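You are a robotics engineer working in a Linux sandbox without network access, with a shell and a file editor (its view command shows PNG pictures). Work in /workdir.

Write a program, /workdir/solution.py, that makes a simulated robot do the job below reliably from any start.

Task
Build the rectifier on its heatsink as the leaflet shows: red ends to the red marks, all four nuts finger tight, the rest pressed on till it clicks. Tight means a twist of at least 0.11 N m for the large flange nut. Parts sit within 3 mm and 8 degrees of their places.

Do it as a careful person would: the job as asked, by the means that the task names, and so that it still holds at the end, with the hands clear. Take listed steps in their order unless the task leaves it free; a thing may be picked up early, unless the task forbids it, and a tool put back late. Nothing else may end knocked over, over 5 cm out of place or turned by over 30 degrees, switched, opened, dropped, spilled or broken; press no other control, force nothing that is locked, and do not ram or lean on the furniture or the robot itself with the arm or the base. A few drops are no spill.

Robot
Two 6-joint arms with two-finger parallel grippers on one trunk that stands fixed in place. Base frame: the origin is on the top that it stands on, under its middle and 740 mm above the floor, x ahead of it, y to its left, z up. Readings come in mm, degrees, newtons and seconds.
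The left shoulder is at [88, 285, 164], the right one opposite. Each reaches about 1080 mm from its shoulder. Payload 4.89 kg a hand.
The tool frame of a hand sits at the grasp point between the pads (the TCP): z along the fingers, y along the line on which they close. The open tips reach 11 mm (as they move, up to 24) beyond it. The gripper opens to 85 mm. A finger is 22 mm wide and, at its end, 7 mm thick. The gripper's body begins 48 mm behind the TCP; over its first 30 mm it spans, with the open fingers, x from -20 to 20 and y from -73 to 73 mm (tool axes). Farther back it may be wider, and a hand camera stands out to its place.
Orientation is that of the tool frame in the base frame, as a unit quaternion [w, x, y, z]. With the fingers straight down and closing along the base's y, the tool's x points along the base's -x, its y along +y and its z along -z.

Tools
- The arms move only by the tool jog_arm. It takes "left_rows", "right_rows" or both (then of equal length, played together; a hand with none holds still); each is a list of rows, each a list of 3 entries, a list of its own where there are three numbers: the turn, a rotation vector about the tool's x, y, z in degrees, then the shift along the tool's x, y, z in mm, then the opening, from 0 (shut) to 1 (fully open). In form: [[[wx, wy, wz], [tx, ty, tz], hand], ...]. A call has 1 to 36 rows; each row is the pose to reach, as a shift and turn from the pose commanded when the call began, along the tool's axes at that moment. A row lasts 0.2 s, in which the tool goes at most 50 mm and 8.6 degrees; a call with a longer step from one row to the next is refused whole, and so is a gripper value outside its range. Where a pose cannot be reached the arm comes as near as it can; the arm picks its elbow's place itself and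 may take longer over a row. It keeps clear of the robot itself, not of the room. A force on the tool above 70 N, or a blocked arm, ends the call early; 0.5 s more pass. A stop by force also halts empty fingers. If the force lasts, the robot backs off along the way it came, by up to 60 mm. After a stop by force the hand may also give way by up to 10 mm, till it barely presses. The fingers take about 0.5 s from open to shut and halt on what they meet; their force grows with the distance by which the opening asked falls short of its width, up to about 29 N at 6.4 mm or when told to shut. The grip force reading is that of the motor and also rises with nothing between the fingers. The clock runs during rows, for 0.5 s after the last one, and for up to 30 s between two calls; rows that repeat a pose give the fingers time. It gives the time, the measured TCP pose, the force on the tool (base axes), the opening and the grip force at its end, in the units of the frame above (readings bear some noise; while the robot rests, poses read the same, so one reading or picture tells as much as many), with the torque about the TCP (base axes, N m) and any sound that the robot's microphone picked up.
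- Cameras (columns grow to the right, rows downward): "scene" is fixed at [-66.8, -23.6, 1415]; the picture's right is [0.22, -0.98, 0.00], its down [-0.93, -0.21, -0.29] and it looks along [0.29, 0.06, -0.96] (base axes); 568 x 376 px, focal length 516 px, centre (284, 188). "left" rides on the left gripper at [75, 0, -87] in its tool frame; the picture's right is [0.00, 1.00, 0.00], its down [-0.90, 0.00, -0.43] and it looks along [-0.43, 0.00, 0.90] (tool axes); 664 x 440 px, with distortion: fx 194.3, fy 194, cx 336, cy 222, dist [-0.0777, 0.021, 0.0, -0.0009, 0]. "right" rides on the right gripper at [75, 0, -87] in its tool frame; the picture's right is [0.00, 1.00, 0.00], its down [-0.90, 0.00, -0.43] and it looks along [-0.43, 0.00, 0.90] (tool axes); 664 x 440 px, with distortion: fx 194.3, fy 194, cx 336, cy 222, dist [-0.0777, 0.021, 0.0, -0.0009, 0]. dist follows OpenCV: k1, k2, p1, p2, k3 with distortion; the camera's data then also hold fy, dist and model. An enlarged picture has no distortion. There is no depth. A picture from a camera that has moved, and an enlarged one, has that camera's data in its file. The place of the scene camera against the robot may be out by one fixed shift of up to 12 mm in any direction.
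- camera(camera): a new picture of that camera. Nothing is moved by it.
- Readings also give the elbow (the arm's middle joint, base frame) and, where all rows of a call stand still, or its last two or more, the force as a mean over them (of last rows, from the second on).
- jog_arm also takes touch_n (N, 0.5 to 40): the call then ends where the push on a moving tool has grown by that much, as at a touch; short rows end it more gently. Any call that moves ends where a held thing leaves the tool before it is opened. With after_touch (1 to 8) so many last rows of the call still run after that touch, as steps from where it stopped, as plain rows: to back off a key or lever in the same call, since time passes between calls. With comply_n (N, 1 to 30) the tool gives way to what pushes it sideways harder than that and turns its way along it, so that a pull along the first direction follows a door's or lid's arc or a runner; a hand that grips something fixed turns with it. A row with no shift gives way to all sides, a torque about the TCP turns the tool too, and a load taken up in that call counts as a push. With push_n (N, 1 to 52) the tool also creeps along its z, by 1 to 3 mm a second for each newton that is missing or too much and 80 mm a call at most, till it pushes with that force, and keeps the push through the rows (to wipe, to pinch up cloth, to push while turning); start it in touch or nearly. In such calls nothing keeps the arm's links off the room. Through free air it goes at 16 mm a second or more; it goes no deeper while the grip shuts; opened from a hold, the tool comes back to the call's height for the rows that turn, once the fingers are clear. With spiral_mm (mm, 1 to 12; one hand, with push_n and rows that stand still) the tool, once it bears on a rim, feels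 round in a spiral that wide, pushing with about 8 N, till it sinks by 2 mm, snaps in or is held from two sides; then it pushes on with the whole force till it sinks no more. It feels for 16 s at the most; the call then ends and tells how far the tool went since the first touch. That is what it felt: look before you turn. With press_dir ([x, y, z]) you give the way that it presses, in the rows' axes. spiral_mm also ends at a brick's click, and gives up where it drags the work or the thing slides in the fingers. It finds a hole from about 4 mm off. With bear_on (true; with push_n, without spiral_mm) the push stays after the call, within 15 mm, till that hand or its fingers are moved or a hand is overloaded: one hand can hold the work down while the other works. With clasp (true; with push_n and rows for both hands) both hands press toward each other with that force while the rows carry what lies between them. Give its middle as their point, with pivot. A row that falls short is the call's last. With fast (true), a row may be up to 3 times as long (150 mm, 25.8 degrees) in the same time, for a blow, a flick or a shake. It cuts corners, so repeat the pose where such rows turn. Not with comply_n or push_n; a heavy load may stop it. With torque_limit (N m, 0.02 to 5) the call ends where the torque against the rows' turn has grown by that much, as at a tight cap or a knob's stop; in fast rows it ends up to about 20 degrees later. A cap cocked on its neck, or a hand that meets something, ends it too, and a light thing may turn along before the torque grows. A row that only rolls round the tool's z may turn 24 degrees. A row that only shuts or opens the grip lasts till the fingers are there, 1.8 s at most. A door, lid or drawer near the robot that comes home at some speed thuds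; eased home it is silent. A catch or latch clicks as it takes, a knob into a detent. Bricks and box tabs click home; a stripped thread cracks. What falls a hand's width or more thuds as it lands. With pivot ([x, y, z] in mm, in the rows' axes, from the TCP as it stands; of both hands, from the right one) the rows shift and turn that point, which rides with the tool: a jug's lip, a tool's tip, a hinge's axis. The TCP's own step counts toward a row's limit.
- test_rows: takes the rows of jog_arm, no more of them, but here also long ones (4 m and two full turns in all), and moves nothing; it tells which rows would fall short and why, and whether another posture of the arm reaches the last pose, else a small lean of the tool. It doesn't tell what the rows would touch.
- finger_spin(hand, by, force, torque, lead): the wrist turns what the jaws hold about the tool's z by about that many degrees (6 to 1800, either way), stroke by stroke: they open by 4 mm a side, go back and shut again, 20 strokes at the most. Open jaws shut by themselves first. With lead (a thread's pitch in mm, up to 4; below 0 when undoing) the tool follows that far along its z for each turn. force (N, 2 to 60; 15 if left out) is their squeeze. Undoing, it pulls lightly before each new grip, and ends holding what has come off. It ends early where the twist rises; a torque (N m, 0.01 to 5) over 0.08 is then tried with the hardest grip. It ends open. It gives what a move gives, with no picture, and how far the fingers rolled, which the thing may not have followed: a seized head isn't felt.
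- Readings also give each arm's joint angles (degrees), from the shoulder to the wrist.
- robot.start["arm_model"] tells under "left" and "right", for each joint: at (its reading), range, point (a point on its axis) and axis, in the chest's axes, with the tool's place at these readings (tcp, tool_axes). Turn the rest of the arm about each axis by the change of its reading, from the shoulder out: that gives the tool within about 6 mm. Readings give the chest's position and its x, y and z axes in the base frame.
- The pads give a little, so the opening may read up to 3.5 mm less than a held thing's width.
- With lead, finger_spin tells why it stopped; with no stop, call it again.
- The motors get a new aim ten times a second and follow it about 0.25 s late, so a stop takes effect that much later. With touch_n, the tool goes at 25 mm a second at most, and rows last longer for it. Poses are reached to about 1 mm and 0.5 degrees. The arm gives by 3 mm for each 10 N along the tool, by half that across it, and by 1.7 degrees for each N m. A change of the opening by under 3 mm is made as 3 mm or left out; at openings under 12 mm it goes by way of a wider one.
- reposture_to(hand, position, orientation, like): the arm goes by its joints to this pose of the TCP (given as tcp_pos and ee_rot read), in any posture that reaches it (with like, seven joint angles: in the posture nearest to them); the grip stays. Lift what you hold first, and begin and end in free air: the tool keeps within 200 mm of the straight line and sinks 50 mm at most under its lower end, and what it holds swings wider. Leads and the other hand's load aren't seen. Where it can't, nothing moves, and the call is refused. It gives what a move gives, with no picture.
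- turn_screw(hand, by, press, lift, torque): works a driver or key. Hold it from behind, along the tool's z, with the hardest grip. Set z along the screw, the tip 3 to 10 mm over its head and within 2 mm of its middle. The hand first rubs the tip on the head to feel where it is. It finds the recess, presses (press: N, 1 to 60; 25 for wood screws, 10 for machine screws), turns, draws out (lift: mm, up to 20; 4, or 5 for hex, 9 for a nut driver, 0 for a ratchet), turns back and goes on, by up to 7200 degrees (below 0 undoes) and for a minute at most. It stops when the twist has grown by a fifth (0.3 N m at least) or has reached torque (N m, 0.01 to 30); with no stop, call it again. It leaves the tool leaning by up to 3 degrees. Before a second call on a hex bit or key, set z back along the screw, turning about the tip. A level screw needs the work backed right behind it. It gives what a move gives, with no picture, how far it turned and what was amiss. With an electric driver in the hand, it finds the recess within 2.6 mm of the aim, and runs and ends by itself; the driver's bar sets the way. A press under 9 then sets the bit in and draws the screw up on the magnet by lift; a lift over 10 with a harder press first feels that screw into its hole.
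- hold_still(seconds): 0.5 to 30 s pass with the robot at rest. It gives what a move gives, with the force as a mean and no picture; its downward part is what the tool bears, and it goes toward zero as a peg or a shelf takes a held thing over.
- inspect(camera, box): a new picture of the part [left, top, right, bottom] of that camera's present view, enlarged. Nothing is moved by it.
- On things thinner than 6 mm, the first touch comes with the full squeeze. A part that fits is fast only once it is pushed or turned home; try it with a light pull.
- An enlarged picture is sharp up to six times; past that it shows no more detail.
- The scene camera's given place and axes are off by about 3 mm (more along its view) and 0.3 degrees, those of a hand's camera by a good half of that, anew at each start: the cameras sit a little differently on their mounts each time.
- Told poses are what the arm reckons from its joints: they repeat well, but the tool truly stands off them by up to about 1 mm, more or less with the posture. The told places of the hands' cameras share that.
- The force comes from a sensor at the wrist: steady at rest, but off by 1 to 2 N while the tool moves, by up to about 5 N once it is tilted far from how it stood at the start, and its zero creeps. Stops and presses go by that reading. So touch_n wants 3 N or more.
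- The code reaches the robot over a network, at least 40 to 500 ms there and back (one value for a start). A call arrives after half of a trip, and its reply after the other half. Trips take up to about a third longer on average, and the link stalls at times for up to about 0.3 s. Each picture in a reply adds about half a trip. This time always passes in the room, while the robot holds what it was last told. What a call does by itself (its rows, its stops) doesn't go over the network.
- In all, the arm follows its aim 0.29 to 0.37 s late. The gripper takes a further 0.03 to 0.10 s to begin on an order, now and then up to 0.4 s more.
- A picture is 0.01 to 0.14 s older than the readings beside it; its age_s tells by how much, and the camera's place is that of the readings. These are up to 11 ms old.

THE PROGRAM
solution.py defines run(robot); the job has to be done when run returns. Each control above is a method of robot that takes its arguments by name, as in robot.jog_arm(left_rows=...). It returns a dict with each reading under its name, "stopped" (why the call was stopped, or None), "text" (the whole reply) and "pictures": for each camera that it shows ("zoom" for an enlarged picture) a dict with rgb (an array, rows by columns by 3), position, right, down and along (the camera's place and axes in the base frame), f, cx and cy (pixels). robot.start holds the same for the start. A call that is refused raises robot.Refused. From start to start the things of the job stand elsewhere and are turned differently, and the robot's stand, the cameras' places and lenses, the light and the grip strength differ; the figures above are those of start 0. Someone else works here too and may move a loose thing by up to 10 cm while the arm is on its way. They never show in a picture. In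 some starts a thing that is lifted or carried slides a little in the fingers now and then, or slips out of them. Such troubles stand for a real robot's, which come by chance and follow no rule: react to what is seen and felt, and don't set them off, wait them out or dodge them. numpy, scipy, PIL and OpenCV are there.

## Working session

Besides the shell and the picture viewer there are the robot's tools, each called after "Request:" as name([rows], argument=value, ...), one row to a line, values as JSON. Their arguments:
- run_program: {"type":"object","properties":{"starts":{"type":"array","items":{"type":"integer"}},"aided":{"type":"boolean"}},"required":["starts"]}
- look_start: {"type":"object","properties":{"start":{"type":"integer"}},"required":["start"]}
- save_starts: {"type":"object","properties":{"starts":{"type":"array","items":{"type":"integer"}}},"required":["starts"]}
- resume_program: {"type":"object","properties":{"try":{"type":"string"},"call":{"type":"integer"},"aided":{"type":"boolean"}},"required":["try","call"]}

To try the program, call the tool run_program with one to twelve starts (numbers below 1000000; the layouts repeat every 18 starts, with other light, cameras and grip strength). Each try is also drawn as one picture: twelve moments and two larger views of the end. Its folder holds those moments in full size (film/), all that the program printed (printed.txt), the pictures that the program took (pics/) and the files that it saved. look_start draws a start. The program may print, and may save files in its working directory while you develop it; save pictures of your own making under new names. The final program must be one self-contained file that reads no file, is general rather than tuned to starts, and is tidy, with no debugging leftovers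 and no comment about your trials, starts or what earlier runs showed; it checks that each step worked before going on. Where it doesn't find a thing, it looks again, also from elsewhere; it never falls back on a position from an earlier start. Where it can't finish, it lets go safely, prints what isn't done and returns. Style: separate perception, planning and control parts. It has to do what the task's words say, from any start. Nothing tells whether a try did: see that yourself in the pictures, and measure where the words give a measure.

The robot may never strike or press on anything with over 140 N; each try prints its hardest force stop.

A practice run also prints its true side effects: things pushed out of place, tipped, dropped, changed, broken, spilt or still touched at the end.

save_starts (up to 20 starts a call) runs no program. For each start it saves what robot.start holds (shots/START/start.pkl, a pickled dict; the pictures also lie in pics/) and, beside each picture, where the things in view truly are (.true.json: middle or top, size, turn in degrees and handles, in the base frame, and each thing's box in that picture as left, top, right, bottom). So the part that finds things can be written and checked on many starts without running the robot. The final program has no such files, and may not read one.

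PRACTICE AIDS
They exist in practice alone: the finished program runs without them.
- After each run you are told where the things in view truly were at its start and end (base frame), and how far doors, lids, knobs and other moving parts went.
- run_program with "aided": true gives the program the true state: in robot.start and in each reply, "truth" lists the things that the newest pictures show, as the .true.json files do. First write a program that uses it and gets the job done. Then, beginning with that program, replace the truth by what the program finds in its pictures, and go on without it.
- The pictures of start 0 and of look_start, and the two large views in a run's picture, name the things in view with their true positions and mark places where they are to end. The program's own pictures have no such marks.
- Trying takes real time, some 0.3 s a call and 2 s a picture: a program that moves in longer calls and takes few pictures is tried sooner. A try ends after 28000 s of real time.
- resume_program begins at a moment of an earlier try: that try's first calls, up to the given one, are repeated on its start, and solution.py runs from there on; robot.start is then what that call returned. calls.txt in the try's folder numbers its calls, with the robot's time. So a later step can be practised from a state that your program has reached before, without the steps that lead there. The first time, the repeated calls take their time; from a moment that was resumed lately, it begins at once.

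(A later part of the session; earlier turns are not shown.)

View /workdir/v/a.png

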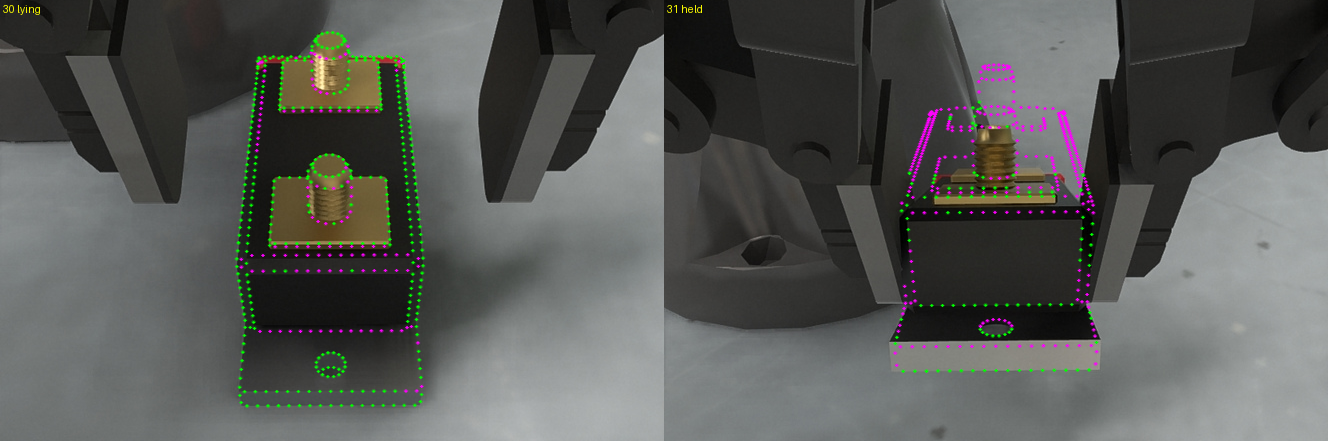

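```bash
cd /workdir && ls && wc -l src/* && cat src/50_job.py
```

```text
dev
pics
runs
shots
solution.py
src
start0
v
    73 src/00_head.py
   156 src/10_shapes.py
   200 src/12_parts.py
   137 src/20_view.py
    80 src/22_fit.py
    67 src/24_plan.py
   275 src/26_find.py
    55 src/27_measure.py
    75 src/28_bench.py
   110 src/30_kinematics.py
   151 src/32_space.py
   234 src/34_moves.py
    49 src/36_lookout.py
   191 src/40_control.py
    66 src/42_crew.py
   370 src/50_job.py
  2289 total
# ======================================================================================
# The job
# ======================================================================================

FIRST_LOOKS = (("right", -40), ("left", 240), ("right", -180), ("left", 80))
ATTEMPTS, LOOKS = 14, 9
PUSH, FIRM_PUSH, TIGHT = 28.0, 40.0, 0.18


class Job:
    """Fits the parts step by step, and checks each before it goes on."""

    def __init__(self, robot):
        self.crew, self.bench, self.lookouts = Crew(robot), None, []

    @property
    def arm(self):
        return self.crew.arm

    def planner(self):
        self.crew.room = known_room(self.bench)
        return Planner(self.bench, self.crew.linkages, self.arm.side, self.arm.posture)

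    def run(self):
        try:
            self.persist("the heatsink", self.find_heatsink)
            self.persist("the survey", self.survey)
            for step in STEPS[self.bench.done:]:
                self.persist(step.name, functools.partial(self.attempt, step))
                self.bench.done += 1
                print(f"{step.name}: done")
        except Setback as setback:
            undone = STEPS[self.bench.done if self.bench else 0:]
            print(f"Giving up ({setback}). Not done: {', '.join(step.name for step in undone)}.")
        self.withdraw()

    def persist(self, name, action):
        """Repeats an action till it tells that it is done."""
        for _ in range(ATTEMPTS):
            try:
                self.recover()
                if action():
                    return
            except Setback as setback:
                print(f"{name}: {setback}")
        raise Setback(f"{name} did not work out")

    def recover(self):
        """Leaves the hand empty and in free air."""
        arm = self.arm
        if arm.hold and arm.holding:
            self.crew.back_out()
            goal = self.planner().unload(arm.side, self.crew.parking, arm.hold, arm.tool @ inverse(arm.hold.tool))
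            if goal is None:
                raise Setback("there is no spot to put the part down")
            self.set_down(goal)
        elif arm.hold:
            self.lost(arm.hold.kind, apply(arm.tool @ inverse(arm.hold.tool), arm.hold.kind.shape.middle))
            arm.hold = None
        if self.bench:
            if arm.hand == 0 and arm.width > 1:
                arm.open_to(arm.width + 8)
            self.crew.back_out()

    def lost(self, kind, spot):
        self.bench.tumbled.add(kind)
        self.bench.suspect(spot, 150)

    def withdraw(self):
        for action in (self.recover, self.recover, self.crew.park):
            try:
                action()
            except Setback as setback:
                print(f"While withdrawing: {setback}")

    # ---- Looking round

    def plan_view(self, low, high, tiles):
        views = [self.arm.look(), *(self.arm.look_at(tile, 6) for tile in tiles)]
        return PlanView(views, low, high, 0.7)

    def find_heatsink(self):
        self.crew.raise_hands()
        for side, y in FIRST_LOOKS:
            self.crew.use(side)
            self.arm.set_opening(FULL_OPENING)
            self.crew.go(pose((275, y, LOOKOUT_HEIGHT), pointing_down(0)))
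            plan = self.plan_view(*tiles_over(np.array([(100, y - 340, 0), (500, y + 420, 0)], float), np.ones(2)))
            fit = Finder(plan, self.crew.spheres()).heatsink()
            if fit:
                self.bench = Bench(fit.pose)
                self.take_in(plan)
                return True
        raise Setback("it is not in sight")

    def take_in(self, plan, tumbled=()):
        """Enters what a plan view shows."""
        bench, spheres = self.bench, self.crew.spheres()
        finder = Finder(plan, spheres, bench.fixtures()[:1 + bench.done])
        bench.leaflet_finder.add(finder)
        bench.leaflet = bench.leaflet_finder.best()
        if bench.leaflet is not None:
            finder.block_out(LEAFLET, bench.leaflet, 3.0)
        finder.keep_to(bench.outline)
        for thing in finder.parts([kind for kind in KINDS if bench.left(kind)], tumbled):
            bench.add(thing)
        seen = in_sight(plan, spheres, hand_cover(plan) + bench.fixtures()[:1], bench.cells)
        bench.looks[seen & finder.shows(bench.cells)] += 1

    def look_round(self, tumbled=()):
        """One more look from where most is seen of what is still wanted."""
        lenses = {side: arm.predicted_view for side, arm in self.crew.arms.items()}
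        side, tool = best_lookout(self.planner(), lenses, self.lookouts[-8:])
        self.lookouts.append(tool)
        self.crew.use(side)
        self.arm.set_opening(FULL_OPENING)
        self.crew.go(tool)
        seen = in_sight(self.arm.predicted_view(tool), self.crew.spheres(), [], self.bench.cells)
        self.take_in(self.plan_view(*tiles_over(self.bench.cells[seen], self.bench.wanted()[seen])), tumbled)

    def survey(self):
        """Looks round till all is found, or nearly all of the bench has been seen."""
        bench = self.bench
        for _ in range(LOOKS):
            complete = bench.leaflet is not None and all(len(bench.known(kind)) == kind.count for kind in KINDS)
            if complete or len(self.lookouts) >= 4:
                break
            self.look_round()
        return True

    def find(self, kind):
        """The loose parts of a kind, looked for if none is known well."""
        bench = self.bench
        for look in range(LOOKS):
            known = bench.known(kind)
            if known and known[0].quality > 0.62 - 0.06 * look:
                return [thing for thing in known if thing.quality > known[0].quality - 0.2]
            self.look_round([kind] if kind in bench.tumbled or look > 1 else [])
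        raise Setback(f"no {kind.name} is in sight")

    # ---- Taking and setting down

    def attempt(self, step):
        """Takes a part and fits it, or brings it nearer to that. Tells whether it is fitted."""
        thing, move = self.choose(self.find(step.kind), step)
        with self.noting(move.side, thing.pose @ move.hold.tool):
            self.approach(thing, move)
        self.look_closely(thing)
        if thing.kind is step.kind:
            thing, move = self.choose([thing], step)
        with self.noting(move.side, thing.pose @ move.hold.tool):
            self.approach(thing, move)
            self.take(thing, move)
        with self.noting(move.side, move.goal @ move.hold.tool):
            if move.final:
                self.install(step, inverse(self.bench.place(step)) @ move.goal)
            else:
                self.set_down(move.goal)
        return move.final

    @contextlib.contextmanager
    def noting(self, side, tool):
        """Notes where an arm fails, so that the next plan goes another way."""
        try:
            yield
        except Setback as setback:
            self.bench.mishaps += [(side, tool)] * setback.weight
            raise

    def choose(self, things, step):
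        planner = self.planner()
        for plan in (planner.direct, planner.relay):
            moves = [(thing, move) for thing in things if (move := plan(thing, step))]
            if moves:
                return min(moves, key=lambda pair: pair[1].cost)
        neighbour, move = planner.clear_away(things[0])
        if move is None:
            self.refute(things[0])
            raise Setback(f"no way to take the {step.kind.name}")
        return neighbour, move

    def refute(self, thing):
        self.bench.remove(thing)
        self.bench.refuted.append((thing.kind, thing.middle))
        self.bench.suspect(thing.middle, 130)

    def approach(self, thing, move):
        self.crew.use(move.side, move.parking)
        self.arm.set_opening(move.opening)
        self.crew.go_before(thing.pose @ move.hold.tool)

    def look_closely(self, thing):
        bench = self.bench
        tumbled = [thing.kind] if thing.kind in bench.tumbled or thing.pose[2, 2] < 0.9 else []
        seen = examine(self.arm.look_at(thing.hull, 25), thing, self.crew.spheres(), bench.fixtures(), tumbled)
        if seen is None:
            self.refute(thing)
            raise Setback(f"the {thing.kind.name} is not where it was seen")
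        thing.pose, thing.quality = seen.pose, max(seen.quality, 0.8)

    def take(self, thing, move):
        arm, hold = self.arm, move.hold
        tool = thing.pose @ hold.tool
        over = tip_reach(move.opening) - apply(inverse(hold.tool), hold.grip.patch)[:, 2].min() + 16
        arm.move(tool @ pose(-Z * over))
        fit = fit_lying(arm.look_at(thing.hull, 6), thing)
        if fit.share < 0.45:
            self.bench.suspect(thing.middle, 130)
            raise Setback(f"the {thing.kind.name} has moved")
        thing.pose = fit.pose
        tool = thing.pose @ hold.tool
        arm.move(tool @ pose(-Z * (over - 4)))
        if arm.feel(tool, 7.0, 5.0) and gap(arm.tool, tool)[0] > 2.5:
            self.bench.suspect(thing.middle, 130)
            raise Setback(f"the fingers met something beside the {thing.kind.name}", 1)
        arm.open_to(0)
        slip = inverse(tool) @ arm.tool
        arm.hold = Hold(thing.kind, hold.grip, hold.tool @ pose(slip[:3, 3] * (1, 0, 1)))
        if not arm.holding:
            arm.hold = None
            arm.open_to(move.opening)
            raise Setback(f"the fingers did not close on the {thing.kind.name}", 1)
        self.bench.remove(thing)
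        self.crew.back_out(40)
        self.check_hold(self.look_at_load())

    def look_at_load(self, also=np.zeros((0, 3)), margin=6):
        arm = self.arm
        hull = apply(arm.tool @ inverse(arm.hold.tool), arm.hold.kind.shape.hull)
        return arm.look_at(np.vstack([hull, also]), margin)

    def check_hold(self, view):
        """Measures how the part sits in the fingers."""
        arm, hold = self.arm, self.arm.hold
        fit = fit_held(view, hold.kind, inverse(hold.tool))
        if fit.share < 0.3:
            raise Setback(f"the {hold.kind.name} is not seen in the fingers as it should be")
        arm.hold = Hold(hold.kind, hold.grip, inverse(fit.pose) @ view.tool)

    def set_down(self, goal):
        arm, kind = self.arm, self.arm.hold.kind
        self.crew.go_over(goal @ arm.hold.tool)
        tool = goal @ arm.hold.tool
        arm.move(shifted(tool, Z * 34))
        arm.feel(shifted(tool, -Z * 6), step=5.0)
        if arm.tool[2, 3] > tool[2, 3] + 12:
            self.bench.suspect(goal[:3, 3], 100)
            raise Setback("the spot for the part is not free")
        self.let_go()
        self.bench.loose.append(Thing(kind, goal, 0.95))
        self.crew.back_out(60)

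    def let_go(self):
        arm = self.arm
        width, arm.hold = arm.hold.grip.width, None
        arm.open_to(width + 10)

    # ---- Fitting

    def install(self, step, variant):
        """Puts the held part in its place; `variant` is its turn there, where that is free."""
        arm, bench = self.arm, self.bench

        def aim(height):
            return shifted(bench.place(step) @ variant @ arm.hold.tool, Z * height)

        self.crew.go_over(aim(0))
        self.locate_work(arm.look_at(apply(bench.heatsink, HEATSINK.hull)), 4.0)
        self.check_hold(self.look_at_load())
        self.check_upright(step)
        arm.move(aim(step.entry + 6))
        for _ in range(3):
            view = self.look_at_load(apply(bench.place(step), step.kind.shape.hull), 20)
            self.check_hold(view)
            self.locate_work(view, 1.5)
            self.check_upright(step)
            miss = gap(arm.tool, aim(step.entry + 6))
            arm.move(aim(step.entry + 6))
            if miss[0] < 1.5 and miss[1] < 1:
                break
        {"click": self.click_home, "lay": self.lay_on, "screw": self.screw_on}[step.fastening](step, aim)

    def locate_work(self, view, distance):
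        arm, bench = self.arm, self.bench
        covers = [(shape, where) for shape, where in bench.fitted() if shape is NUT.shape]
        if arm.hold:
            covers.append((arm.hold.kind.shape, view.tool @ inverse(arm.hold.tool)))
        fit = fit_work(view, bench.done, bench.heatsink, covers, distance)
        if fit.share > 0.35:
            bench.heatsink = fit.pose
        return fit.share > 0.35

    def check_upright(self, step):
        """A part that has slid far in the fingers has to be taken anew."""
        hold = self.arm.hold
        tip = apply(hold.tool, Z * tip_reach(hold.grip.width)) - hold.grip.middle
        if (angle_between(hold.tool[:3, 2], -Z) > (4 if step.kind is NUT else 10) or tip[2] > 0
                or step.kind is NUT and np.linalg.norm(tip[:2]) > 1.8):
            raise Setback(f"the {step.kind.name} has slid in the fingers")

    def click_home(self, step, aim):
        arm = self.arm
        clicks = arm.clicks
        arm.move(aim(step.entry + 3))
        arm.press(PUSH, 3, spiral_mm=3)
        if not arm.holding:
            raise Setback("the part has left the fingers")
        height = arm.tool[2, 3] - aim(0)[2, 3]
        if arm.clicks == clicks and height > min(step.entry - 2, 5):
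            raise Setback("it does not go in")
        self.let_go()
        self.crew.back_out(60)
        if arm.clicks == clicks:
            self.check_placed(step, 4.0)
            self.press_home(step)
            self.check_placed(step, 3.0)

    def press_home(self, step):
        """Presses on the part with the finger tips, astride the tab where that comes through."""
        arm, opening = self.arm, 8 if step.kind is SENSOR else 0
        tool = self.planner().press_pose(arm.side, self.crew.parking, step, opening)
        if tool is None:
            raise Setback("there is no room to press it home")
        arm.set_opening(opening)
        self.crew.go_before(tool)
        arm.move(shifted(tool, Z * 7))
        arm.press(FIRM_PUSH, 10)
        self.crew.back_out(60)

    def check_placed(self, step, tolerance):
        """Looks whether a part that has been let go sits in its place."""
        arm, bench = self.arm, self.bench
        view = arm.look_at(apply(bench.place(step), step.kind.shape.hull), 20)
        self.locate_work(view, 2.0)
        place = bench.place(step)
        fit = fit_placed(view, step.kind, place, bench.fitted())
        miss = np.linalg.norm(apply(fit.pose, step.kind.shape.middle) - apply(place, step.kind.shape.middle))
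        if fit.share < 0.35 or miss > tolerance or angle_between(fit.pose[:3, 2], Z) > 4:
            if fit.share > 0.35:
                bench.loose.append(Thing(step.kind, fit.pose, 0.9))
            self.lost(step.kind, place[:3, 3])
            raise Setback("it does not sit in its place")

    def lay_on(self, step, aim):
        arm = self.arm
        arm.feel(aim(-3), step=2.0)
        if arm.tool[2, 3] - aim(0)[2, 3] > 3.5:
            raise Setback("it does not go over the studs")
        self.let_go()
        self.crew.back_out(60)
        self.check_placed(step, 2.5)

    def screw_on(self, step, aim):
        arm = self.arm
        if not arm.feel(aim(step.entry - 4), step=1.5):
            raise Setback("it did not meet the stud")
        arm.press(4.0)
        needed, rolled, tight = 360 * step.entry / PITCH, 0.0, False
        arm.hold = None
        while not tight and rolled < needed + 900:
            angle, tight = arm.spin(min(1800, needed + 950 - rolled), TIGHT)
            rolled += max(angle, 100)
        self.crew.back_out(60)
        self.check_placed(step, 3.0)
        if not tight or rolled < needed - 700:
            raise Setback("it did not come tight")


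def run(robot):
    Job(robot).run()
```

```bash
cd /workdir && cat src/40_control.py src/42_crew.py
```

```text
# ======================================================================================
# Control: moving the arms and taking pictures
# ======================================================================================

POSE_SCATTER = np.diag(np.square([0.4] * 3 + [0.2] * 3))


class Setback(Exception):
    """A step did not work out; the job may try it again. The weight tells how much that speaks
    against the pose of the arm: with 1 another pose is better, with 2 this one is of no use."""

    def __init__(self, message, weight=0):
        super().__init__(message)
        self.weight = weight


class Arm:
    """One arm with its gripper and camera. The rows of a call count from the commanded pose,
    which is not told, so `aim` estimates it from the rows given and the poses measured."""

    def __init__(self, robot, side):
        self.robot, self.side = robot, side
        self.linkage = Linkage(robot.start["arm_model"][side], np.array(robot.start["chest position"]))
        self.clicks = 0
        self.read(robot.start)
        self.hand = min(1.0, self.width / FULL_OPENING)
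        self.forget_aim()
        self.lens = View(robot.start["pictures"][side])
        self.lens_on_tool = inverse(self.tool) @ self.lens.told
        self.mount, self.calibrated = np.eye(4), False
        self.hold = None

    def read(self, reply):
        self.reply = reply
        w, x, y, z = reply[self.side + "_ee_rot"]
        self.tool = pose(reply[self.side + "_tcp_pos"], Rotation.from_quat([x, y, z, w]).as_matrix())
        self.width = max(0.0, reply[self.side + "_grip_width"])
        self.force = np.array(reply[self.side + "_wrist_force"], float)
        self.clicks += bool(re.search(r"heard:.*(snap|click)", reply["text"]))
        return reply

    def call(self, name, **arguments):
        try:
            return getattr(self.robot, name)(**arguments)
        except self.robot.Refused as refusal:
            self.forget_aim()
            raise Setback(f"{name} was refused: {refusal}") from refusal

    @property
    def holding(self):
        """Whether the shut fingers stand as far apart as the part that they should hold is wide."""
        width = self.hold.grip.width if self.hold else math.inf
        return self.hand == 0 and max(width - 4.5, 0.4 * width) < self.width < width + 3.5

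    @property
    def posture(self):
        return self.linkage.posture(self.tool)

    def forget_aim(self):
        self.aim, self.doubt = self.tool.copy(), POSE_SCATTER.copy()

    def _learn_aim(self, target):
        carry = np.eye(6)
        carry[:3, 3:] = np.radians(np.cross(np.eye(3), target[:3, 3] - self.aim[:3, 3]).T)
        doubt = carry @ self.doubt @ carry.T + 0.01 * POSE_SCATTER
        miss = np.r_[self.tool[:3, 3] - target[:3, 3], turn_vector(self.tool[:3, :3] @ target[:3, :3].T)]
        if np.linalg.norm(self.force) > 4.0:
            self.aim, self.doubt = target, doubt
        elif miss @ np.linalg.solve(doubt + POSE_SCATTER, miss) > 40:
            self.forget_aim()
        else:
            gain = doubt @ np.linalg.inv(doubt + POSE_SCATTER)
            self.aim, self.doubt = nudged(target, gain @ miss, target[:3, 3]), doubt - gain @ doubt

    def jog(self, poses, **options):
        """One call through the poses. Tells whether it ran to its end."""
        steps = [inverse(self.aim) @ target for target in poses]
        rows = [[turn_vector(step).tolist(), step[:3, 3].tolist(), self.hand] for step in steps]
        reply = self.read(self.call("jog_arm", **{self.side + "_rows": rows}, **options))
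        if reply["stopped"] or "push_n" in options or "comply_n" in options:
            self.forget_aim()
        else:
            self._learn_aim(poses[-1])
        return not reply["stopped"]

    def follow(self, poses, **options):
        """Goes through the poses in as many calls as it takes. Tells whether all ran."""
        poses = list(poses)
        while poses:
            count = 1
            while count < min(36, len(poses)) and gap(self.aim, poses[count])[1] < 150:
                count += 1
            if not self.jog(poses[:count], **options):
                return False
            if count < len(poses) and gap(self.tool, poses[count])[0] > 48:
                return False
            poses = poses[count:]
        return True

    def slide(self, target, step=30.0, **options):
        """Goes straight to a pose."""
        distance, angle = gap(self.aim, target)
        count = max(1, math.ceil(max(distance / step, angle / 7.5)))
        swing = turn_vector(self.aim[:3, :3].T @ target[:3, :3])
        return self.follow([pose(self.aim[:3, 3] + share * (target[:3, 3] - self.aim[:3, 3]),
                                 self.aim[:3, :3] @ turn(share * swing))
                            for share in np.arange(1, count + 1) / count], **options)

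    def move(self, target, step=30.0):
        """Goes straight to a pose through what should be free air."""
        self._check(self.slide(target, step), target)

    def travel(self, poses):
        self._check(self.follow(poses), poses[-1])

    def _check(self, ran, target):
        if self.hold and not self.holding:
            raise Setback("the part has left the fingers")
        if not ran:
            raise Setback(f"the {self.side} arm was stopped: {self.reply['stopped']}", 2)
        if max(gap(self.tool, target)) > 4:
            raise Setback(f"the {self.side} arm fell short of its pose", 2)

    def feel(self, target, force=4.0, step=3.0):
        """Goes gently toward a pose. Tells whether it touched something on the way."""
        touched = not self.slide(target, step, touch_n=force)
        self._check(True, self.tool if touched else target)
        return touched

    def press(self, force, rows=4, **options):
        """Pushes along the fingers where the tool stands."""
        self.jog([self.aim] * rows, push_n=force, **options)

    def spin(self, angle, torque):
        """Turns a nut with the fingers. Gives how far they rolled and whether the twist rose."""
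        reply = self.read(self.call("finger_spin", hand=self.side, by=angle, force=15, torque=torque,
                                    lead=math.copysign(PITCH, angle)))
        self.forget_aim()
        self.hand = min(1.0, self.width / FULL_OPENING)
        rolled = re.search(r"fingers rolled: (-?[\d.]+)", reply["text"])
        return abs(float(rolled.group(1))) if rolled else 0.0, "torque asked" in (reply["stopped"] or "")

    def set_opening(self, width):
        """The opening for the rows to come."""
        self.hand = float(np.clip(width / FULL_OPENING, 0, 1))

    def open_to(self, width):
        self.set_opening(width)
        self.jog([self.aim])

    def calibrate(self):
        """Finds how the camera sits on the hand, from the pads at several openings."""
        hand, fits = self.hand, []
        for width in (44, 32, 20):
            self.open_to(width)
            self.read(self.call("hold_still", seconds=0.5))
            fits.append(fit_mount(self.look_at(apply(self.tool, pads_shape(self.width).hull))))
        mounts = [mount for mount, share in fits if share > 0.65]
        if len(mounts) > 1:
            mount = np.mean(mounts, 0)
            self.mount, self.calibrated = pose(mount[:3], turn(mount[3:])), True
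        self.open_to(hand * FULL_OPENING)

    def predicted_view(self, tool):
        """The hand's whole picture as it would be with the tool at a pose."""
        view = copy.copy(self.lens)
        view.told, view.mount = tool @ self.lens_on_tool, self.mount
        return view

    def _view(self, picture):
        view = View(picture, self.mount, opening=self.width)
        view.tool = view.told @ inverse(self.lens_on_tool)
        return view

    def look(self, box=None):
        """A picture of the whole view, or an enlarged one of a box in it."""
        if box is None:
            return self._view(self.call("camera", camera=self.side)["pictures"][self.side])
        return self._view(self.call("inspect", camera=self.side, box=box)["pictures"]["zoom"])

    def look_at(self, points, margin=8.0):
        """An enlarged picture that just takes in the points, with a margin in mm."""
        whole = self.predicted_view(self.tool)
        pixels, size = whole.project(points), np.array([whole.width, whole.height], float)
        low, high = np.clip(pixels.min(0), 0, size), np.clip(pixels.max(0), 0, size)
        extent = high - low + 2 * margin * whole.scale(np.mean(points, 0))
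        half = size / 2 * np.clip((extent / size).max(), 1 / 6, 1)
        middle = np.clip((low + high) / 2, half, size - half)
        return self.look([int(round(v)) for v in (*(middle - half), *(middle + half))])


class Crew:
    """Both arms: one is out at a time, while the other is parked."""

    def __init__(self, robot):
        self.arms = {side: Arm(robot, side) for side in ("left", "right")}
        self.linkages = {side: arm.linkage for side, arm in self.arms.items()}
        self.arm, self.parking, self.room = self.arms["right"], 0, unknown_room()

    def space(self, arm=None):
        arm = arm or self.arm
        other = self.arms[other_side(arm.side)]
        return Space(arm.linkage, self.room, np.vstack(other.linkage.spheres(other.posture)),
                     arm.hold.load if arm.hold else None)

    def spheres(self):
        """The robot as it stands, but for the hand that is out."""
        return np.vstack([MAST, self.space().other, *self.arm.linkage.spheres(self.arm.posture)[:3]])

    def _reach(self, arm, posture):
        """Takes an arm to a posture. Tells whether there was a way."""
        if posture is not None and np.abs(arm.posture - posture).max() < 2:
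            return True
        path = None if posture is None else self.space(arm).path(arm.linkage.posture(arm.aim), posture)
        if path is not None:
            arm.travel([arm.linkage.tool(step) for step in path])
        return path is not None

    def go(self, tool):
        """Takes the arm that is out to a pose in free air."""
        if not self._reach(self.arm, self.arm.linkage.posture(tool)):
            raise Setback(f"the {self.arm.side} arm has no free way", 2)
        if not self.arm.calibrated and not self.arm.hold:
            self.arm.calibrate()

    def go_before(self, tool):
        """Brings the empty hand to where it goes in along its fingers."""
        self.go(self.space().hover(tool, -tool[:3, 2], 60))

    def go_over(self, tool):
        """Brings the loaded hand to where it goes straight down."""
        self.go(self.space().hover(tool, Z, 40))

    def back_out(self, least=0):
        """Takes the hand out of the work: straight up with a load, else back along its fingers."""
        arm = self.arm
        goal = self.space().hover(arm.aim, Z if arm.hold else -arm.aim[:3, 2], least)
        if gap(goal, arm.aim)[0] > 1:
            arm.move(goal)

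    def use(self, side, parking=0):
        """Parks the other arm, so that this one can go out."""
        arm, other = self.arms[side], self.arms[other_side(side)]
        if not (self._reach(other, PARKING[parking])
                or self._reach(arm, PARKING[0]) and self._reach(other, PARKING[parking])):
            raise Setback(f"the {other.side} arm has no way to park", 1)
        self.arm, self.parking = arm, parking

    def raise_hands(self):
        for arm in self.arms.values():
            if arm.tool[2, 3] < LOOKOUT_HEIGHT:
                arm.slide(shifted(arm.aim, Z * (LOOKOUT_HEIGHT - arm.tool[2, 3])), 40)

    def park(self):
        self._reach(self.arm, PARKING[0])
```

```bash
cd /workdir && cat src/00_head.py src/10_shapes.py src/12_parts.py
```

```text
"""Builds the welder's rectifier on its heatsink, in the order of the leaflet.

Lengths are in mm, angles in degrees, poses are 4 x 4 matrices in the base frame.
The file has five parts: shapes, perception, planning, control and the job itself.
"""
import contextlib
import copy
import functools
import itertools
import math
import re

import cv2
import numpy as np
from scipy.spatial import ConvexHull
from scipy.spatial.distance import cdist
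from scipy.spatial.transform import Rotation

X, Y, Z = np.eye(3)


def unit(v):
    v = np.asarray(v, float)
    return v / np.linalg.norm(v, axis=-1, keepdims=True)


def turn(vector):
    """Rotation matrix of a rotation vector in degrees."""
    return Rotation.from_rotvec(np.asarray(vector, float), degrees=True).as_matrix()


def turn_vector(matrix):
    return Rotation.from_matrix(matrix[:3, :3]).as_rotvec(degrees=True)


def pose(position=(0, 0, 0), rotation=None):
    result = np.eye(4)
    result[:3, 3] = position
    if rotation is not None:
        result[:3, :3] = rotation
    return result


def inverse(frame):
    return pose(-frame[:3, :3].T @ frame[:3, 3], frame[:3, :3].T)


def apply(frame, points):
    return np.asarray(points, float) @ frame[:3, :3].T + frame[:3, 3]


def shifted(frame, offset):
    return pose(frame[:3, 3] + offset, frame[:3, :3])


def angle_between(a, b):
    return math.degrees(math.acos(np.clip(unit(a) @ unit(b), -1, 1)))


def wrap(angle, period=360.0):
    return (angle + period / 2) % period - period / 2


def heading(vector):
    return math.degrees(math.atan2(vector[1], vector[0]))


def gap(a, b):
    """Distance and angle between two poses."""
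    return (np.linalg.norm(a[:3, 3] - b[:3, 3]),
            np.linalg.norm(turn_vector(a[:3, :3].T @ b[:3, :3])))


# ======================================================================================
# Shapes: the parts as convex solids, flat marks and holes
# ======================================================================================

class Solid:
    """A convex solid of one colour, with its faces and edges."""

    def __init__(self, points, colour, drawn=True):
        self.points, self.colour, self.drawn = np.asarray(points, float), colour, drawn
        planes = []
        for plane in ConvexHull(self.points).equations:
            if not any(np.abs(plane - known).max() < 1e-4 for known in planes):
                planes.append(plane)
        self.planes = np.array(planes)
        self.faces, sides = [], {}
        for number, plane in enumerate(self.planes):
            corners = np.flatnonzero(np.abs(self.points @ plane[:3] + plane[3]) < 1e-3)
            spokes = self.points[corners] - self.points[corners].mean(0)
            across = np.cross(plane[:3], spokes[0])
            corners = corners[np.argsort(np.arctan2(spokes @ across, spokes @ spokes[0]))]
            self.faces.append(corners)
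            for a, b in zip(corners, np.roll(corners, -1)):
                sides.setdefault((min(a, b), max(a, b)), []).append(number)
        self.edges = [(a, b, *pair) for (a, b), pair in sides.items() if len(pair) == 2]

    def placed(self, frame):
        return Solid(apply(frame, self.points), self.colour, self.drawn)

    def hides(self, points, eye):
        """Which of the points lie behind this solid, seen from the eye."""
        depth = points @ self.planes[:, :3].T + self.planes[:, 3] + 0.04
        slope = (self.planes[:, :3] @ eye + self.planes[:, 3] + 0.04) - depth
        crossing = -depth / np.where(np.abs(slope) < 1e-9, 1e-9, slope)
        enter = np.where(slope < 0, crossing, 0).max(1)
        leave = np.where(slope >= 0, crossing, 1).min(1)
        return enter < leave


class Mark:
    """A convex outline on a face that looks up (or down); with a depth, the rim of a hole."""

    def __init__(self, outline, z, colour=None, depth=0.0, facing=1):
        self.points = np.c_[outline, np.full(len(outline), float(z))]
        self.colour, self.depth, self.normal = colour, depth, facing * Z

    def placed(self, frame):
        points = apply(frame, self.points)
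        return Mark(points[:, :2], points[0, 2], self.colour, self.depth, self.normal[2])

    def shows(self, points, eye):
        """Which points at the bottom of the hole are seen through its mouth."""
        share = (self.points[0, 2] - points[:, 2]) / (eye[2] - points[:, 2])
        through = points[:, :2] + share[:, None] * (eye[:2] - points[:, :2])
        corner = self.points[:, :2]
        side = np.roll(corner, -1, 0) - corner
        inward = unit(np.c_[-side[:, 1], side[:, 0]])
        return (through @ inward.T - (corner * inward).sum(1)).min(1) > 0.15


def block(xs, ys, zs, colour, bevel=0.0, drawn=True):
    middle = np.array([np.mean(xs), np.mean(ys), np.mean(zs)])
    half = np.abs([xs[1] - xs[0], ys[1] - ys[0], zs[1] - zs[0]]) / 2
    signs = np.array(list(itertools.product((-1, 1), repeat=3)))
    halves = [half - bevel * (1 - axis) for axis in np.eye(3)] if bevel else [half]
    return Solid(np.vstack([middle + signs * h for h in halves]), colour, drawn)


def circle(radius, x=0.0, y=0.0, sides=24):
    angles = np.arange(sides) * 2 * np.pi / sides
    return np.c_[x + radius * np.cos(angles), y + radius * np.sin(angles)]


def oblong(width, length, x=0.0, y=0.0):
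    return np.array([[-1, -1], [1, -1], [1, 1], [-1, 1]]) * [width / 2, length / 2] + [x, y]


def turned(profile, colour, x=0.0, y=0.0, sides=24):
    """A solid of revolution from (radius, height) pairs."""
    return Solid(np.vstack([np.c_[circle(r, x, y, sides), np.full(sides, z)]
                            for r, z in profile]), colour)


class Shape:
    """Solids and marks in one frame, with points sampled along all their edges."""

    def __init__(self, solids, marks=(), spacing=1.5):
        self.solids, self.marks = list(solids), list(marks)
        corners, edges = [], []
        for solid in self.solids:
            first = len(corners)
            corners.extend(solid.points)
            if solid.drawn:
                edges += [(first + a, first + b, solid.planes[f, :3], solid.planes[g, :3], -1)
                          for a, b, f, g in solid.edges]
        for number, mark in enumerate(self.marks):
            for sunk in {0.0, mark.depth}:
                first, count = len(corners), len(mark.points)
                corners.extend(mark.points - sunk * mark.normal)
                edges += [(first + k, first + (k + 1) % count, mark.normal, mark.normal,
                           number if sunk else -1) for k in range(count)]
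        self.corners = np.array(corners)
        samples = []
        for a, b, *rest in edges:
            count = max(1, round(np.linalg.norm(self.corners[a] - self.corners[b]) / spacing))
            samples += [(a, b, (k + 0.5) / count, *rest) for k in range(count)]
        self.start, self.end, self.share, self.left, self.right, self.hole = (
            np.array(column) for column in zip(*samples))
        run = self.corners[self.end] - self.corners[self.start]
        self.points = self.corners[self.start] + self.share[:, None] * run
        self.tangents = unit(run)
        self.sharp = ((self.left * self.right).sum(1) < 0.9) | np.all(self.left == self.right, 1)
        self.hull = self.corners[ConvexHull(self.corners).vertices]
        self.low, self.high = self.hull.min(0), self.hull.max(0)
        self.middle = (self.low + self.high) / 2
        self.radius = np.linalg.norm(self.hull - self.middle, axis=1).max()
        self.planes = np.vstack([solid.planes for solid in self.solids])
        self.firsts = np.cumsum([0] + [len(solid.planes) for solid in self.solids[:-1]])

    def distance(self, points, far):
        """About how near the nearest of the points comes (below 0: inside), at most `far`."""
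        points = points[((points > self.low - far) & (points < self.high + far)).all(1)]
        if not len(points):
            return far
        heights = points @ self.planes[:, :3].T + self.planes[:, 3]
        return min(far, np.maximum.reduceat(heights, self.firsts, axis=1).min())

    def hides(self, points, eye):
        hidden = np.zeros(len(points), bool)
        for solid in self.solids:
            hidden |= solid.hides(points, eye)
        return hidden

    def visible(self, eye):
        """Numbers of the edge samples that can be seen from the eye (in the shape's frame)."""
        sight = unit(eye - self.points)
        left, right = (self.left * sight).sum(1) > 0.02, (self.right * sight).sum(1) > 0.02
        seen = np.flatnonzero(np.where(self.sharp, left | right, left ^ right)
                              & (np.abs((self.tangents * sight).sum(1)) < 0.97))
        tested = self.points[seen]
        clear = np.ones(len(seen), bool)
        for number in set(self.hole[seen]) - {-1}:
            inside, mark = self.hole[seen] == number, self.marks[number]
            clear[inside] = mark.shows(tested[inside], eye)
            tested[inside] += mark.depth * mark.normal
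        return seen[clear & ~self.hides(tested, eye)]


def shape_gap(first, first_pose, second, second_pose, far=10.0):
    """The distance between two shapes, at most `far`."""
    between = inverse(first_pose) @ second_pose
    if np.linalg.norm(apply(between, second.middle) - first.middle) > first.radius + second.radius + far:
        return far
    return min(first.distance(apply(between, second.points), far),
               second.distance(apply(inverse(between), first.points), far))


def module_shape():
    solids = [block((-17, 17), (-47, 47), (0, 5), None),
              block((-17, 17), (-33, 33), (3, 25), "black", 2.0),
              block((-17.1, 17.1), (-33.4, -30.6), (12, 24.2), "red", 0.6)]
    holes = []
    for side in (-1, 1):
        solids += [block((-10.9, 10.9), (side * 11.1, side * 28.9), (25, 25.8), "brass"),
                   turned([(4, 25.8), (4, 34.6), (3.05, 36.5)], "brass", 0, side * 20, 16)]
        holes.append(Mark(circle(2.85, 0, side * 41, 16), 5, depth=5))
    return Shape(solids, holes, 2.0)


def link_shape(sleeve):
    tab = [(67 + x * thick, y * wide, z) for x in (-1, 1) for y in (-1, 1)
           for thick, wide, z in ((1.5, 10, 18), (1.5, 10, 40.3), (0.3, 8.6, 42.3))]
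    return Shape([block((-70, 45), (-10, 10), (0, 3), "copper"),
                  block((45, 63.5), (-10.4, 10.4), (0, 3.2), sleeve),
                  block((63.5, 70.5), (-12, 12), (0, 18), sleeve, 1.0),
                  Solid(tab, "copper")],
                 [Mark(circle(4.55, x, 0, 20), 3, "hole", depth=3) for x in LINK_HOLES], 2.0)


def capacitor_shape():
    foot = [(x * (7 - cut), y * (15.5 - cut), z) for x in (-1, 1) for y in (-1, 1)
            for cut, z in ((1.0, 0), (0, 1.3), (0, 9))]
    return Shape([Solid(foot, "yellow"), block((-7, 7), (-15.5, 15.5), (7, 25.8), "yellow", 2.0)],
                 spacing=1.2)


def switch_shape():
    return Shape([turned([(7.2, 0), (8, 1.2), (8, 6.8)], None),
                  turned([(8, 6.8), (8, 17.8), (7, 19)], "white"),
                  turned([(2.55, 19), (2.55, 19.3)], "red", sides=16)], spacing=1.2)


def nut_shape():
    return Shape([turned([(8.8, 0), (8.8, 1.1), (6.4, 2.4)], "steel"),
                  turned([(7.52, 1.5), (7.52, 11)], "steel", sides=6)],
                 [Mark(circle(4.15, sides=16), 11, "hole"),
                  Mark(circle(4.15, sides=16), 0, "hole", facing=-1)], 1.0)


def boot_shape():
    return Shape([block((-6, 6), (-13.8, 13.8), (0, 24.5), "red"),
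                  block((-6, 6), (-13.9, 13.9), (24.5, 27.5), "red", 0.8)], spacing=1.2)


def sensor_shape():
    clips = [block((-6, 6), (side * 13.5, side * 17.5), (15, 17), "white") for side in (-1, 1)]
    return Shape([block((-11, 11), (-19, 19), (0, 15), "blue")] + clips,
                 [Mark(oblong(3.6, 20.6), 15, "hole")], 1.2)


def heatsink_shape():
    """In its frame z = 0 is the top face, and the red marks lie toward -y."""
    solids = [block((-99.1, 99.1), (-64.1, 64.1), (-4, 0), None),
              block((-88.55, -67.45), (-55.05, -16.95), (0, 8), None),
              block((66, 90), (23, 47), (0, 6), None)]
    marks = [Mark(oblong(14.4, 31.4, -78, -36), 8, depth=8), Mark(circle(8.2, 78, 35), 6, depth=6)]
    for x in (-36, 36):
        marks += [Mark(oblong(24, 8, x, -57), 0.05, "red"), Mark(oblong(31, 70, x), 0.05)]
        solids += [turned([(2.6, 0), (2.6, 8), (1.05, 11)], None, x, y, 8) for y in (-41, 41)]
    return Shape(solids, marks, 2.5)


def rest_shape():
    return Shape([block((-51, -39), (-50, 50), (0, 14), "wood"),
                  block((39, 51), (-50, 50), (0, 14), "wood"),
                  block((-39, 39), (-12, 12), (0, 4), "wood")], spacing=3.0)


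FULL_OPENING = 85.0


def tip_reach(width):
    """How far the finger tips reach beyond the TCP at an opening."""
    return 25.0 - 57.15 * (1 - math.sqrt(1 - ((width / 2 - 5.6) / 57.15) ** 2))


def pads_shape(width):
    """The two finger pads at an opening, in the tool's frame."""
    tip, inner = tip_reach(width), width / 2 + 0.1
    outline = ((11, tip - 37.3), (11, tip - 3.4), (8.4, tip))
    return Shape([Solid([(k * x, side * (inner + y), z) for x, z in outline for k in (-1, 1)
                         for y in layer], None)
                  for side in (-1, 1) for layer in ((0, 1.56), (1.56, 6.6))], spacing=1.2)


@functools.lru_cache(maxsize=None)
def hand_shape(width):
    """The whole gripper with its camera at an opening, in the tool's frame."""
    tip, inner = tip_reach(width), width / 2
    solids = [block((-20, 20), (-42, 42), (-105, -48), None),
              block((-56, 38), (-38, 38), (-150, -82), None),
              block((38, 98), (-21, 21), (-126, -84), None)]
    for side in (-1, 1):
        linkage = ((12, inner, tip - 38), (12, inner + 16, tip - 38), (13, inner + 32, tip - 43),
                   (19.5, 63 + width / 8, tip - 92), (19.5, 7, -80), (19.5, inner, tip - 48))
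        solids += [block((-11, 11), (side * inner, side * (inner + 6.7)), (tip - 38, tip), None),
                   block((-8, 8), (side * (inner + 6), side * (inner + 13.5)), (tip - 38, tip - 6), None),
                   Solid([(k * x, side * y, z) for x, y, z in linkage for k in (-1, 1)], None)]
    return Shape(solids, spacing=5.0)


class Grip:
    """Where a part can be pinched: the line of closing, the width there, and the patch for the
    pads to cover, given by its middle, half its length and half its height."""

    def __init__(self, axis, width, middle, half_length, half_height):
        self.axis, self.width, self.middle = unit(axis), width, np.array(middle, float)
        steps = np.linspace(-1, 1, 7)
        self.patch = self.middle + np.array([a * half_length * np.cross(Z, self.axis) + b * half_height * Z
                                             for a in steps for b in steps])


def round_grips(width, height, half_height):
    return [Grip(turn(Z * angle) @ X, width, (0, 0, height), 0, half_height) for angle in range(0, 180, 30)]


class Kind:
    """A kind of part, found by a patch of its `colour` of some least area and width. `period` is
    the turn about its z after which it looks the same (0: any), `ups` are the directions in its
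    frame that can point up when it lies on the bench. The best grips come first."""

    def __init__(self, name, shape, colour, least_patch, period, grips=(), ups=(Z,), count=1):
        self.name, self.shape, self.colour, self.period = name, shape, colour, period
        self.least_area, self.least_width = least_patch
        self.grips, self.ups, self.count = grips, ups, count
        self.round = period < 90
        self.unsteady = colour == "copper"


LINK_HOLES = (-54.0, 18.0)
LINK_GRIPS = (Grip(X, 3.0, (67, 0, 30), 8, 10), Grip(Y, 24.0, (67, 0, 10), 3, 7))
LINK_UPS = (Z, unit((0.018, 1, 0)), unit((0.018, -1, 0)), unit((0.28, 0, -1)))
BOX_UPS = (Z, X, Y, -Z)

MODULE = Kind("diode module", module_shape(), "black", (200, 4), 360,
              [Grip(X, 34.0, (0, y, 15), 8, 8) for y in (0, 16, -16)] + [Grip(Y, 66.4, (0, 0, 17), 8, 6)],
              (Z, X, -X, -Z), count=2)
CAPACITOR = Kind("snubber capacitor", capacitor_shape(), "yellow", (120, 0), 180,
                 (Grip(Y, 31.0, (0, 0, 17.5), 5, 6.5), Grip(X, 14.0, (0, 0, 17.5), 8, 6.5)), BOX_UPS)
SWITCH = Kind("thermal switch", switch_shape(), "white", (50, 0), 0, round_grips(16.0, 13.2, 4.5),
              (Z, X, -Z))
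BLACK_LINK, RED_LINK = (Kind(sleeve + " sleeved link", link_shape(sleeve), "copper", (200, 0), 360,
                             LINK_GRIPS, LINK_UPS) for sleeve in ("black", "red"))
NUT = Kind("large flange nut", nut_shape(), "steel", (40, 0), 60, round_grips(15.0, 7.2, 3.6),
           (Z, unit((0, 1, -0.23)), -Z), count=4)
BOOT = Kind("terminal boot", boot_shape(), "red", (120, 0), 180,
            (Grip(Y, 27.6, (0, 0, 16), 5, 8), Grip(X, 12.0, (0, 0, 16), 8, 8)), BOX_UPS)
SENSOR = Kind("current sensor", sensor_shape(), "blue", (120, 0), 180,
              (Grip(Y, 38.0, (0, 0, 8.5), 8, 6), Grip(X, 22.0, (0, 0, 8.5), 8, 6)), BOX_UPS)
LINK_REST = Kind("link rest", rest_shape(), "wood", (500, 0), 180)
KINDS = (BLACK_LINK, RED_LINK, MODULE, LINK_REST, CAPACITOR, SENSOR, BOOT, SWITCH, NUT)

HEATSINK = heatsink_shape()
HEATSINK_TOP = 46.0
HEATSINK_BODY = Shape([block((-106, 106), (-75, 75), (-HEATSINK_TOP, -22), None),
                       block((-100, 100), (-65, 65), (-22, 0), None)] + HEATSINK.solids[1:],
                      spacing=6.0)
LEAFLET_WIDTH = 420.0
LEAFLET = Shape([Solid([(x * LEAFLET_WIDTH / 2, y, z) for x in (-1, 1)
                        for y, z in ((0, 0), (153, 265), (193, 0))], None)], spacing=20.0)
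PAD_TOP, LINK_THICKNESS, COLLAR_TOP, STUD_TOP, PITCH = 25.8, 3.0, 18.0, 36.5, 1.25


class Step:
    """One part to fit: its place in the heatsink's frame, how it is made fast there, and how far
    above that place it first meets the work. `press` is the height of the face to press on."""

    def __init__(self, name, kind, place, fastening, entry, press=None):
        self.name, self.kind, self.place = name, kind, place
        self.fastening, self.entry, self.press = fastening, entry, press


RED_PLACE, BLACK_PLACE = pose((18, -20, PAD_TOP)), pose((-18, 20, PAD_TOP), turn(Z * 180))
ON_TAB, NUT_SEAT = pose((67, 0, COLLAR_TOP)), PAD_TOP + LINK_THICKNESS
STEPS = (Step("first diode module", MODULE, pose((36, 0, 0)), "click", 11.0, 25.0),
         Step("second diode module", MODULE, pose((-36, 0, 0)), "click", 11.0, 25.0),
         Step("snubber capacitor", CAPACITOR, pose((-78, -36, 0)), "click", 8.0, 25.8),
         Step("thermal switch", SWITCH, pose((78, 35, 0)), "click", 6.0, 19.3),
         Step("red link", RED_LINK, RED_PLACE, "lay", STUD_TOP - PAD_TOP),
         Step("black link", BLACK_LINK, BLACK_PLACE, "lay", STUD_TOP - PAD_TOP),
         *(Step(f"nut {number}", NUT, pose((x, y, NUT_SEAT)), "screw", STUD_TOP - NUT_SEAT)
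           for number, (x, y) in enumerate(((36, -20), (-36, 20), (-36, -20), (36, 20)), 1)),
         Step("terminal boot", BOOT, RED_PLACE @ ON_TAB, "click", 24.3, 27.5),
         Step("current sensor", SENSOR, BLACK_PLACE @ ON_TAB, "click", 24.3, 15.0))


@functools.lru_cache(maxsize=None)
def assembly_shape(count):
    """The heatsink with the parts of the first steps, but for the nuts, whose turn is unknown."""
    solids, marks = list(HEATSINK.solids), list(HEATSINK.marks)
    for step in STEPS[:count]:
        if step.kind is not NUT:
            solids += [solid.placed(step.place) for solid in step.kind.shape.solids]
            marks += [mark.placed(step.place) for mark in step.kind.shape.marks]
    return Shape(solids, marks, 2.0)
```

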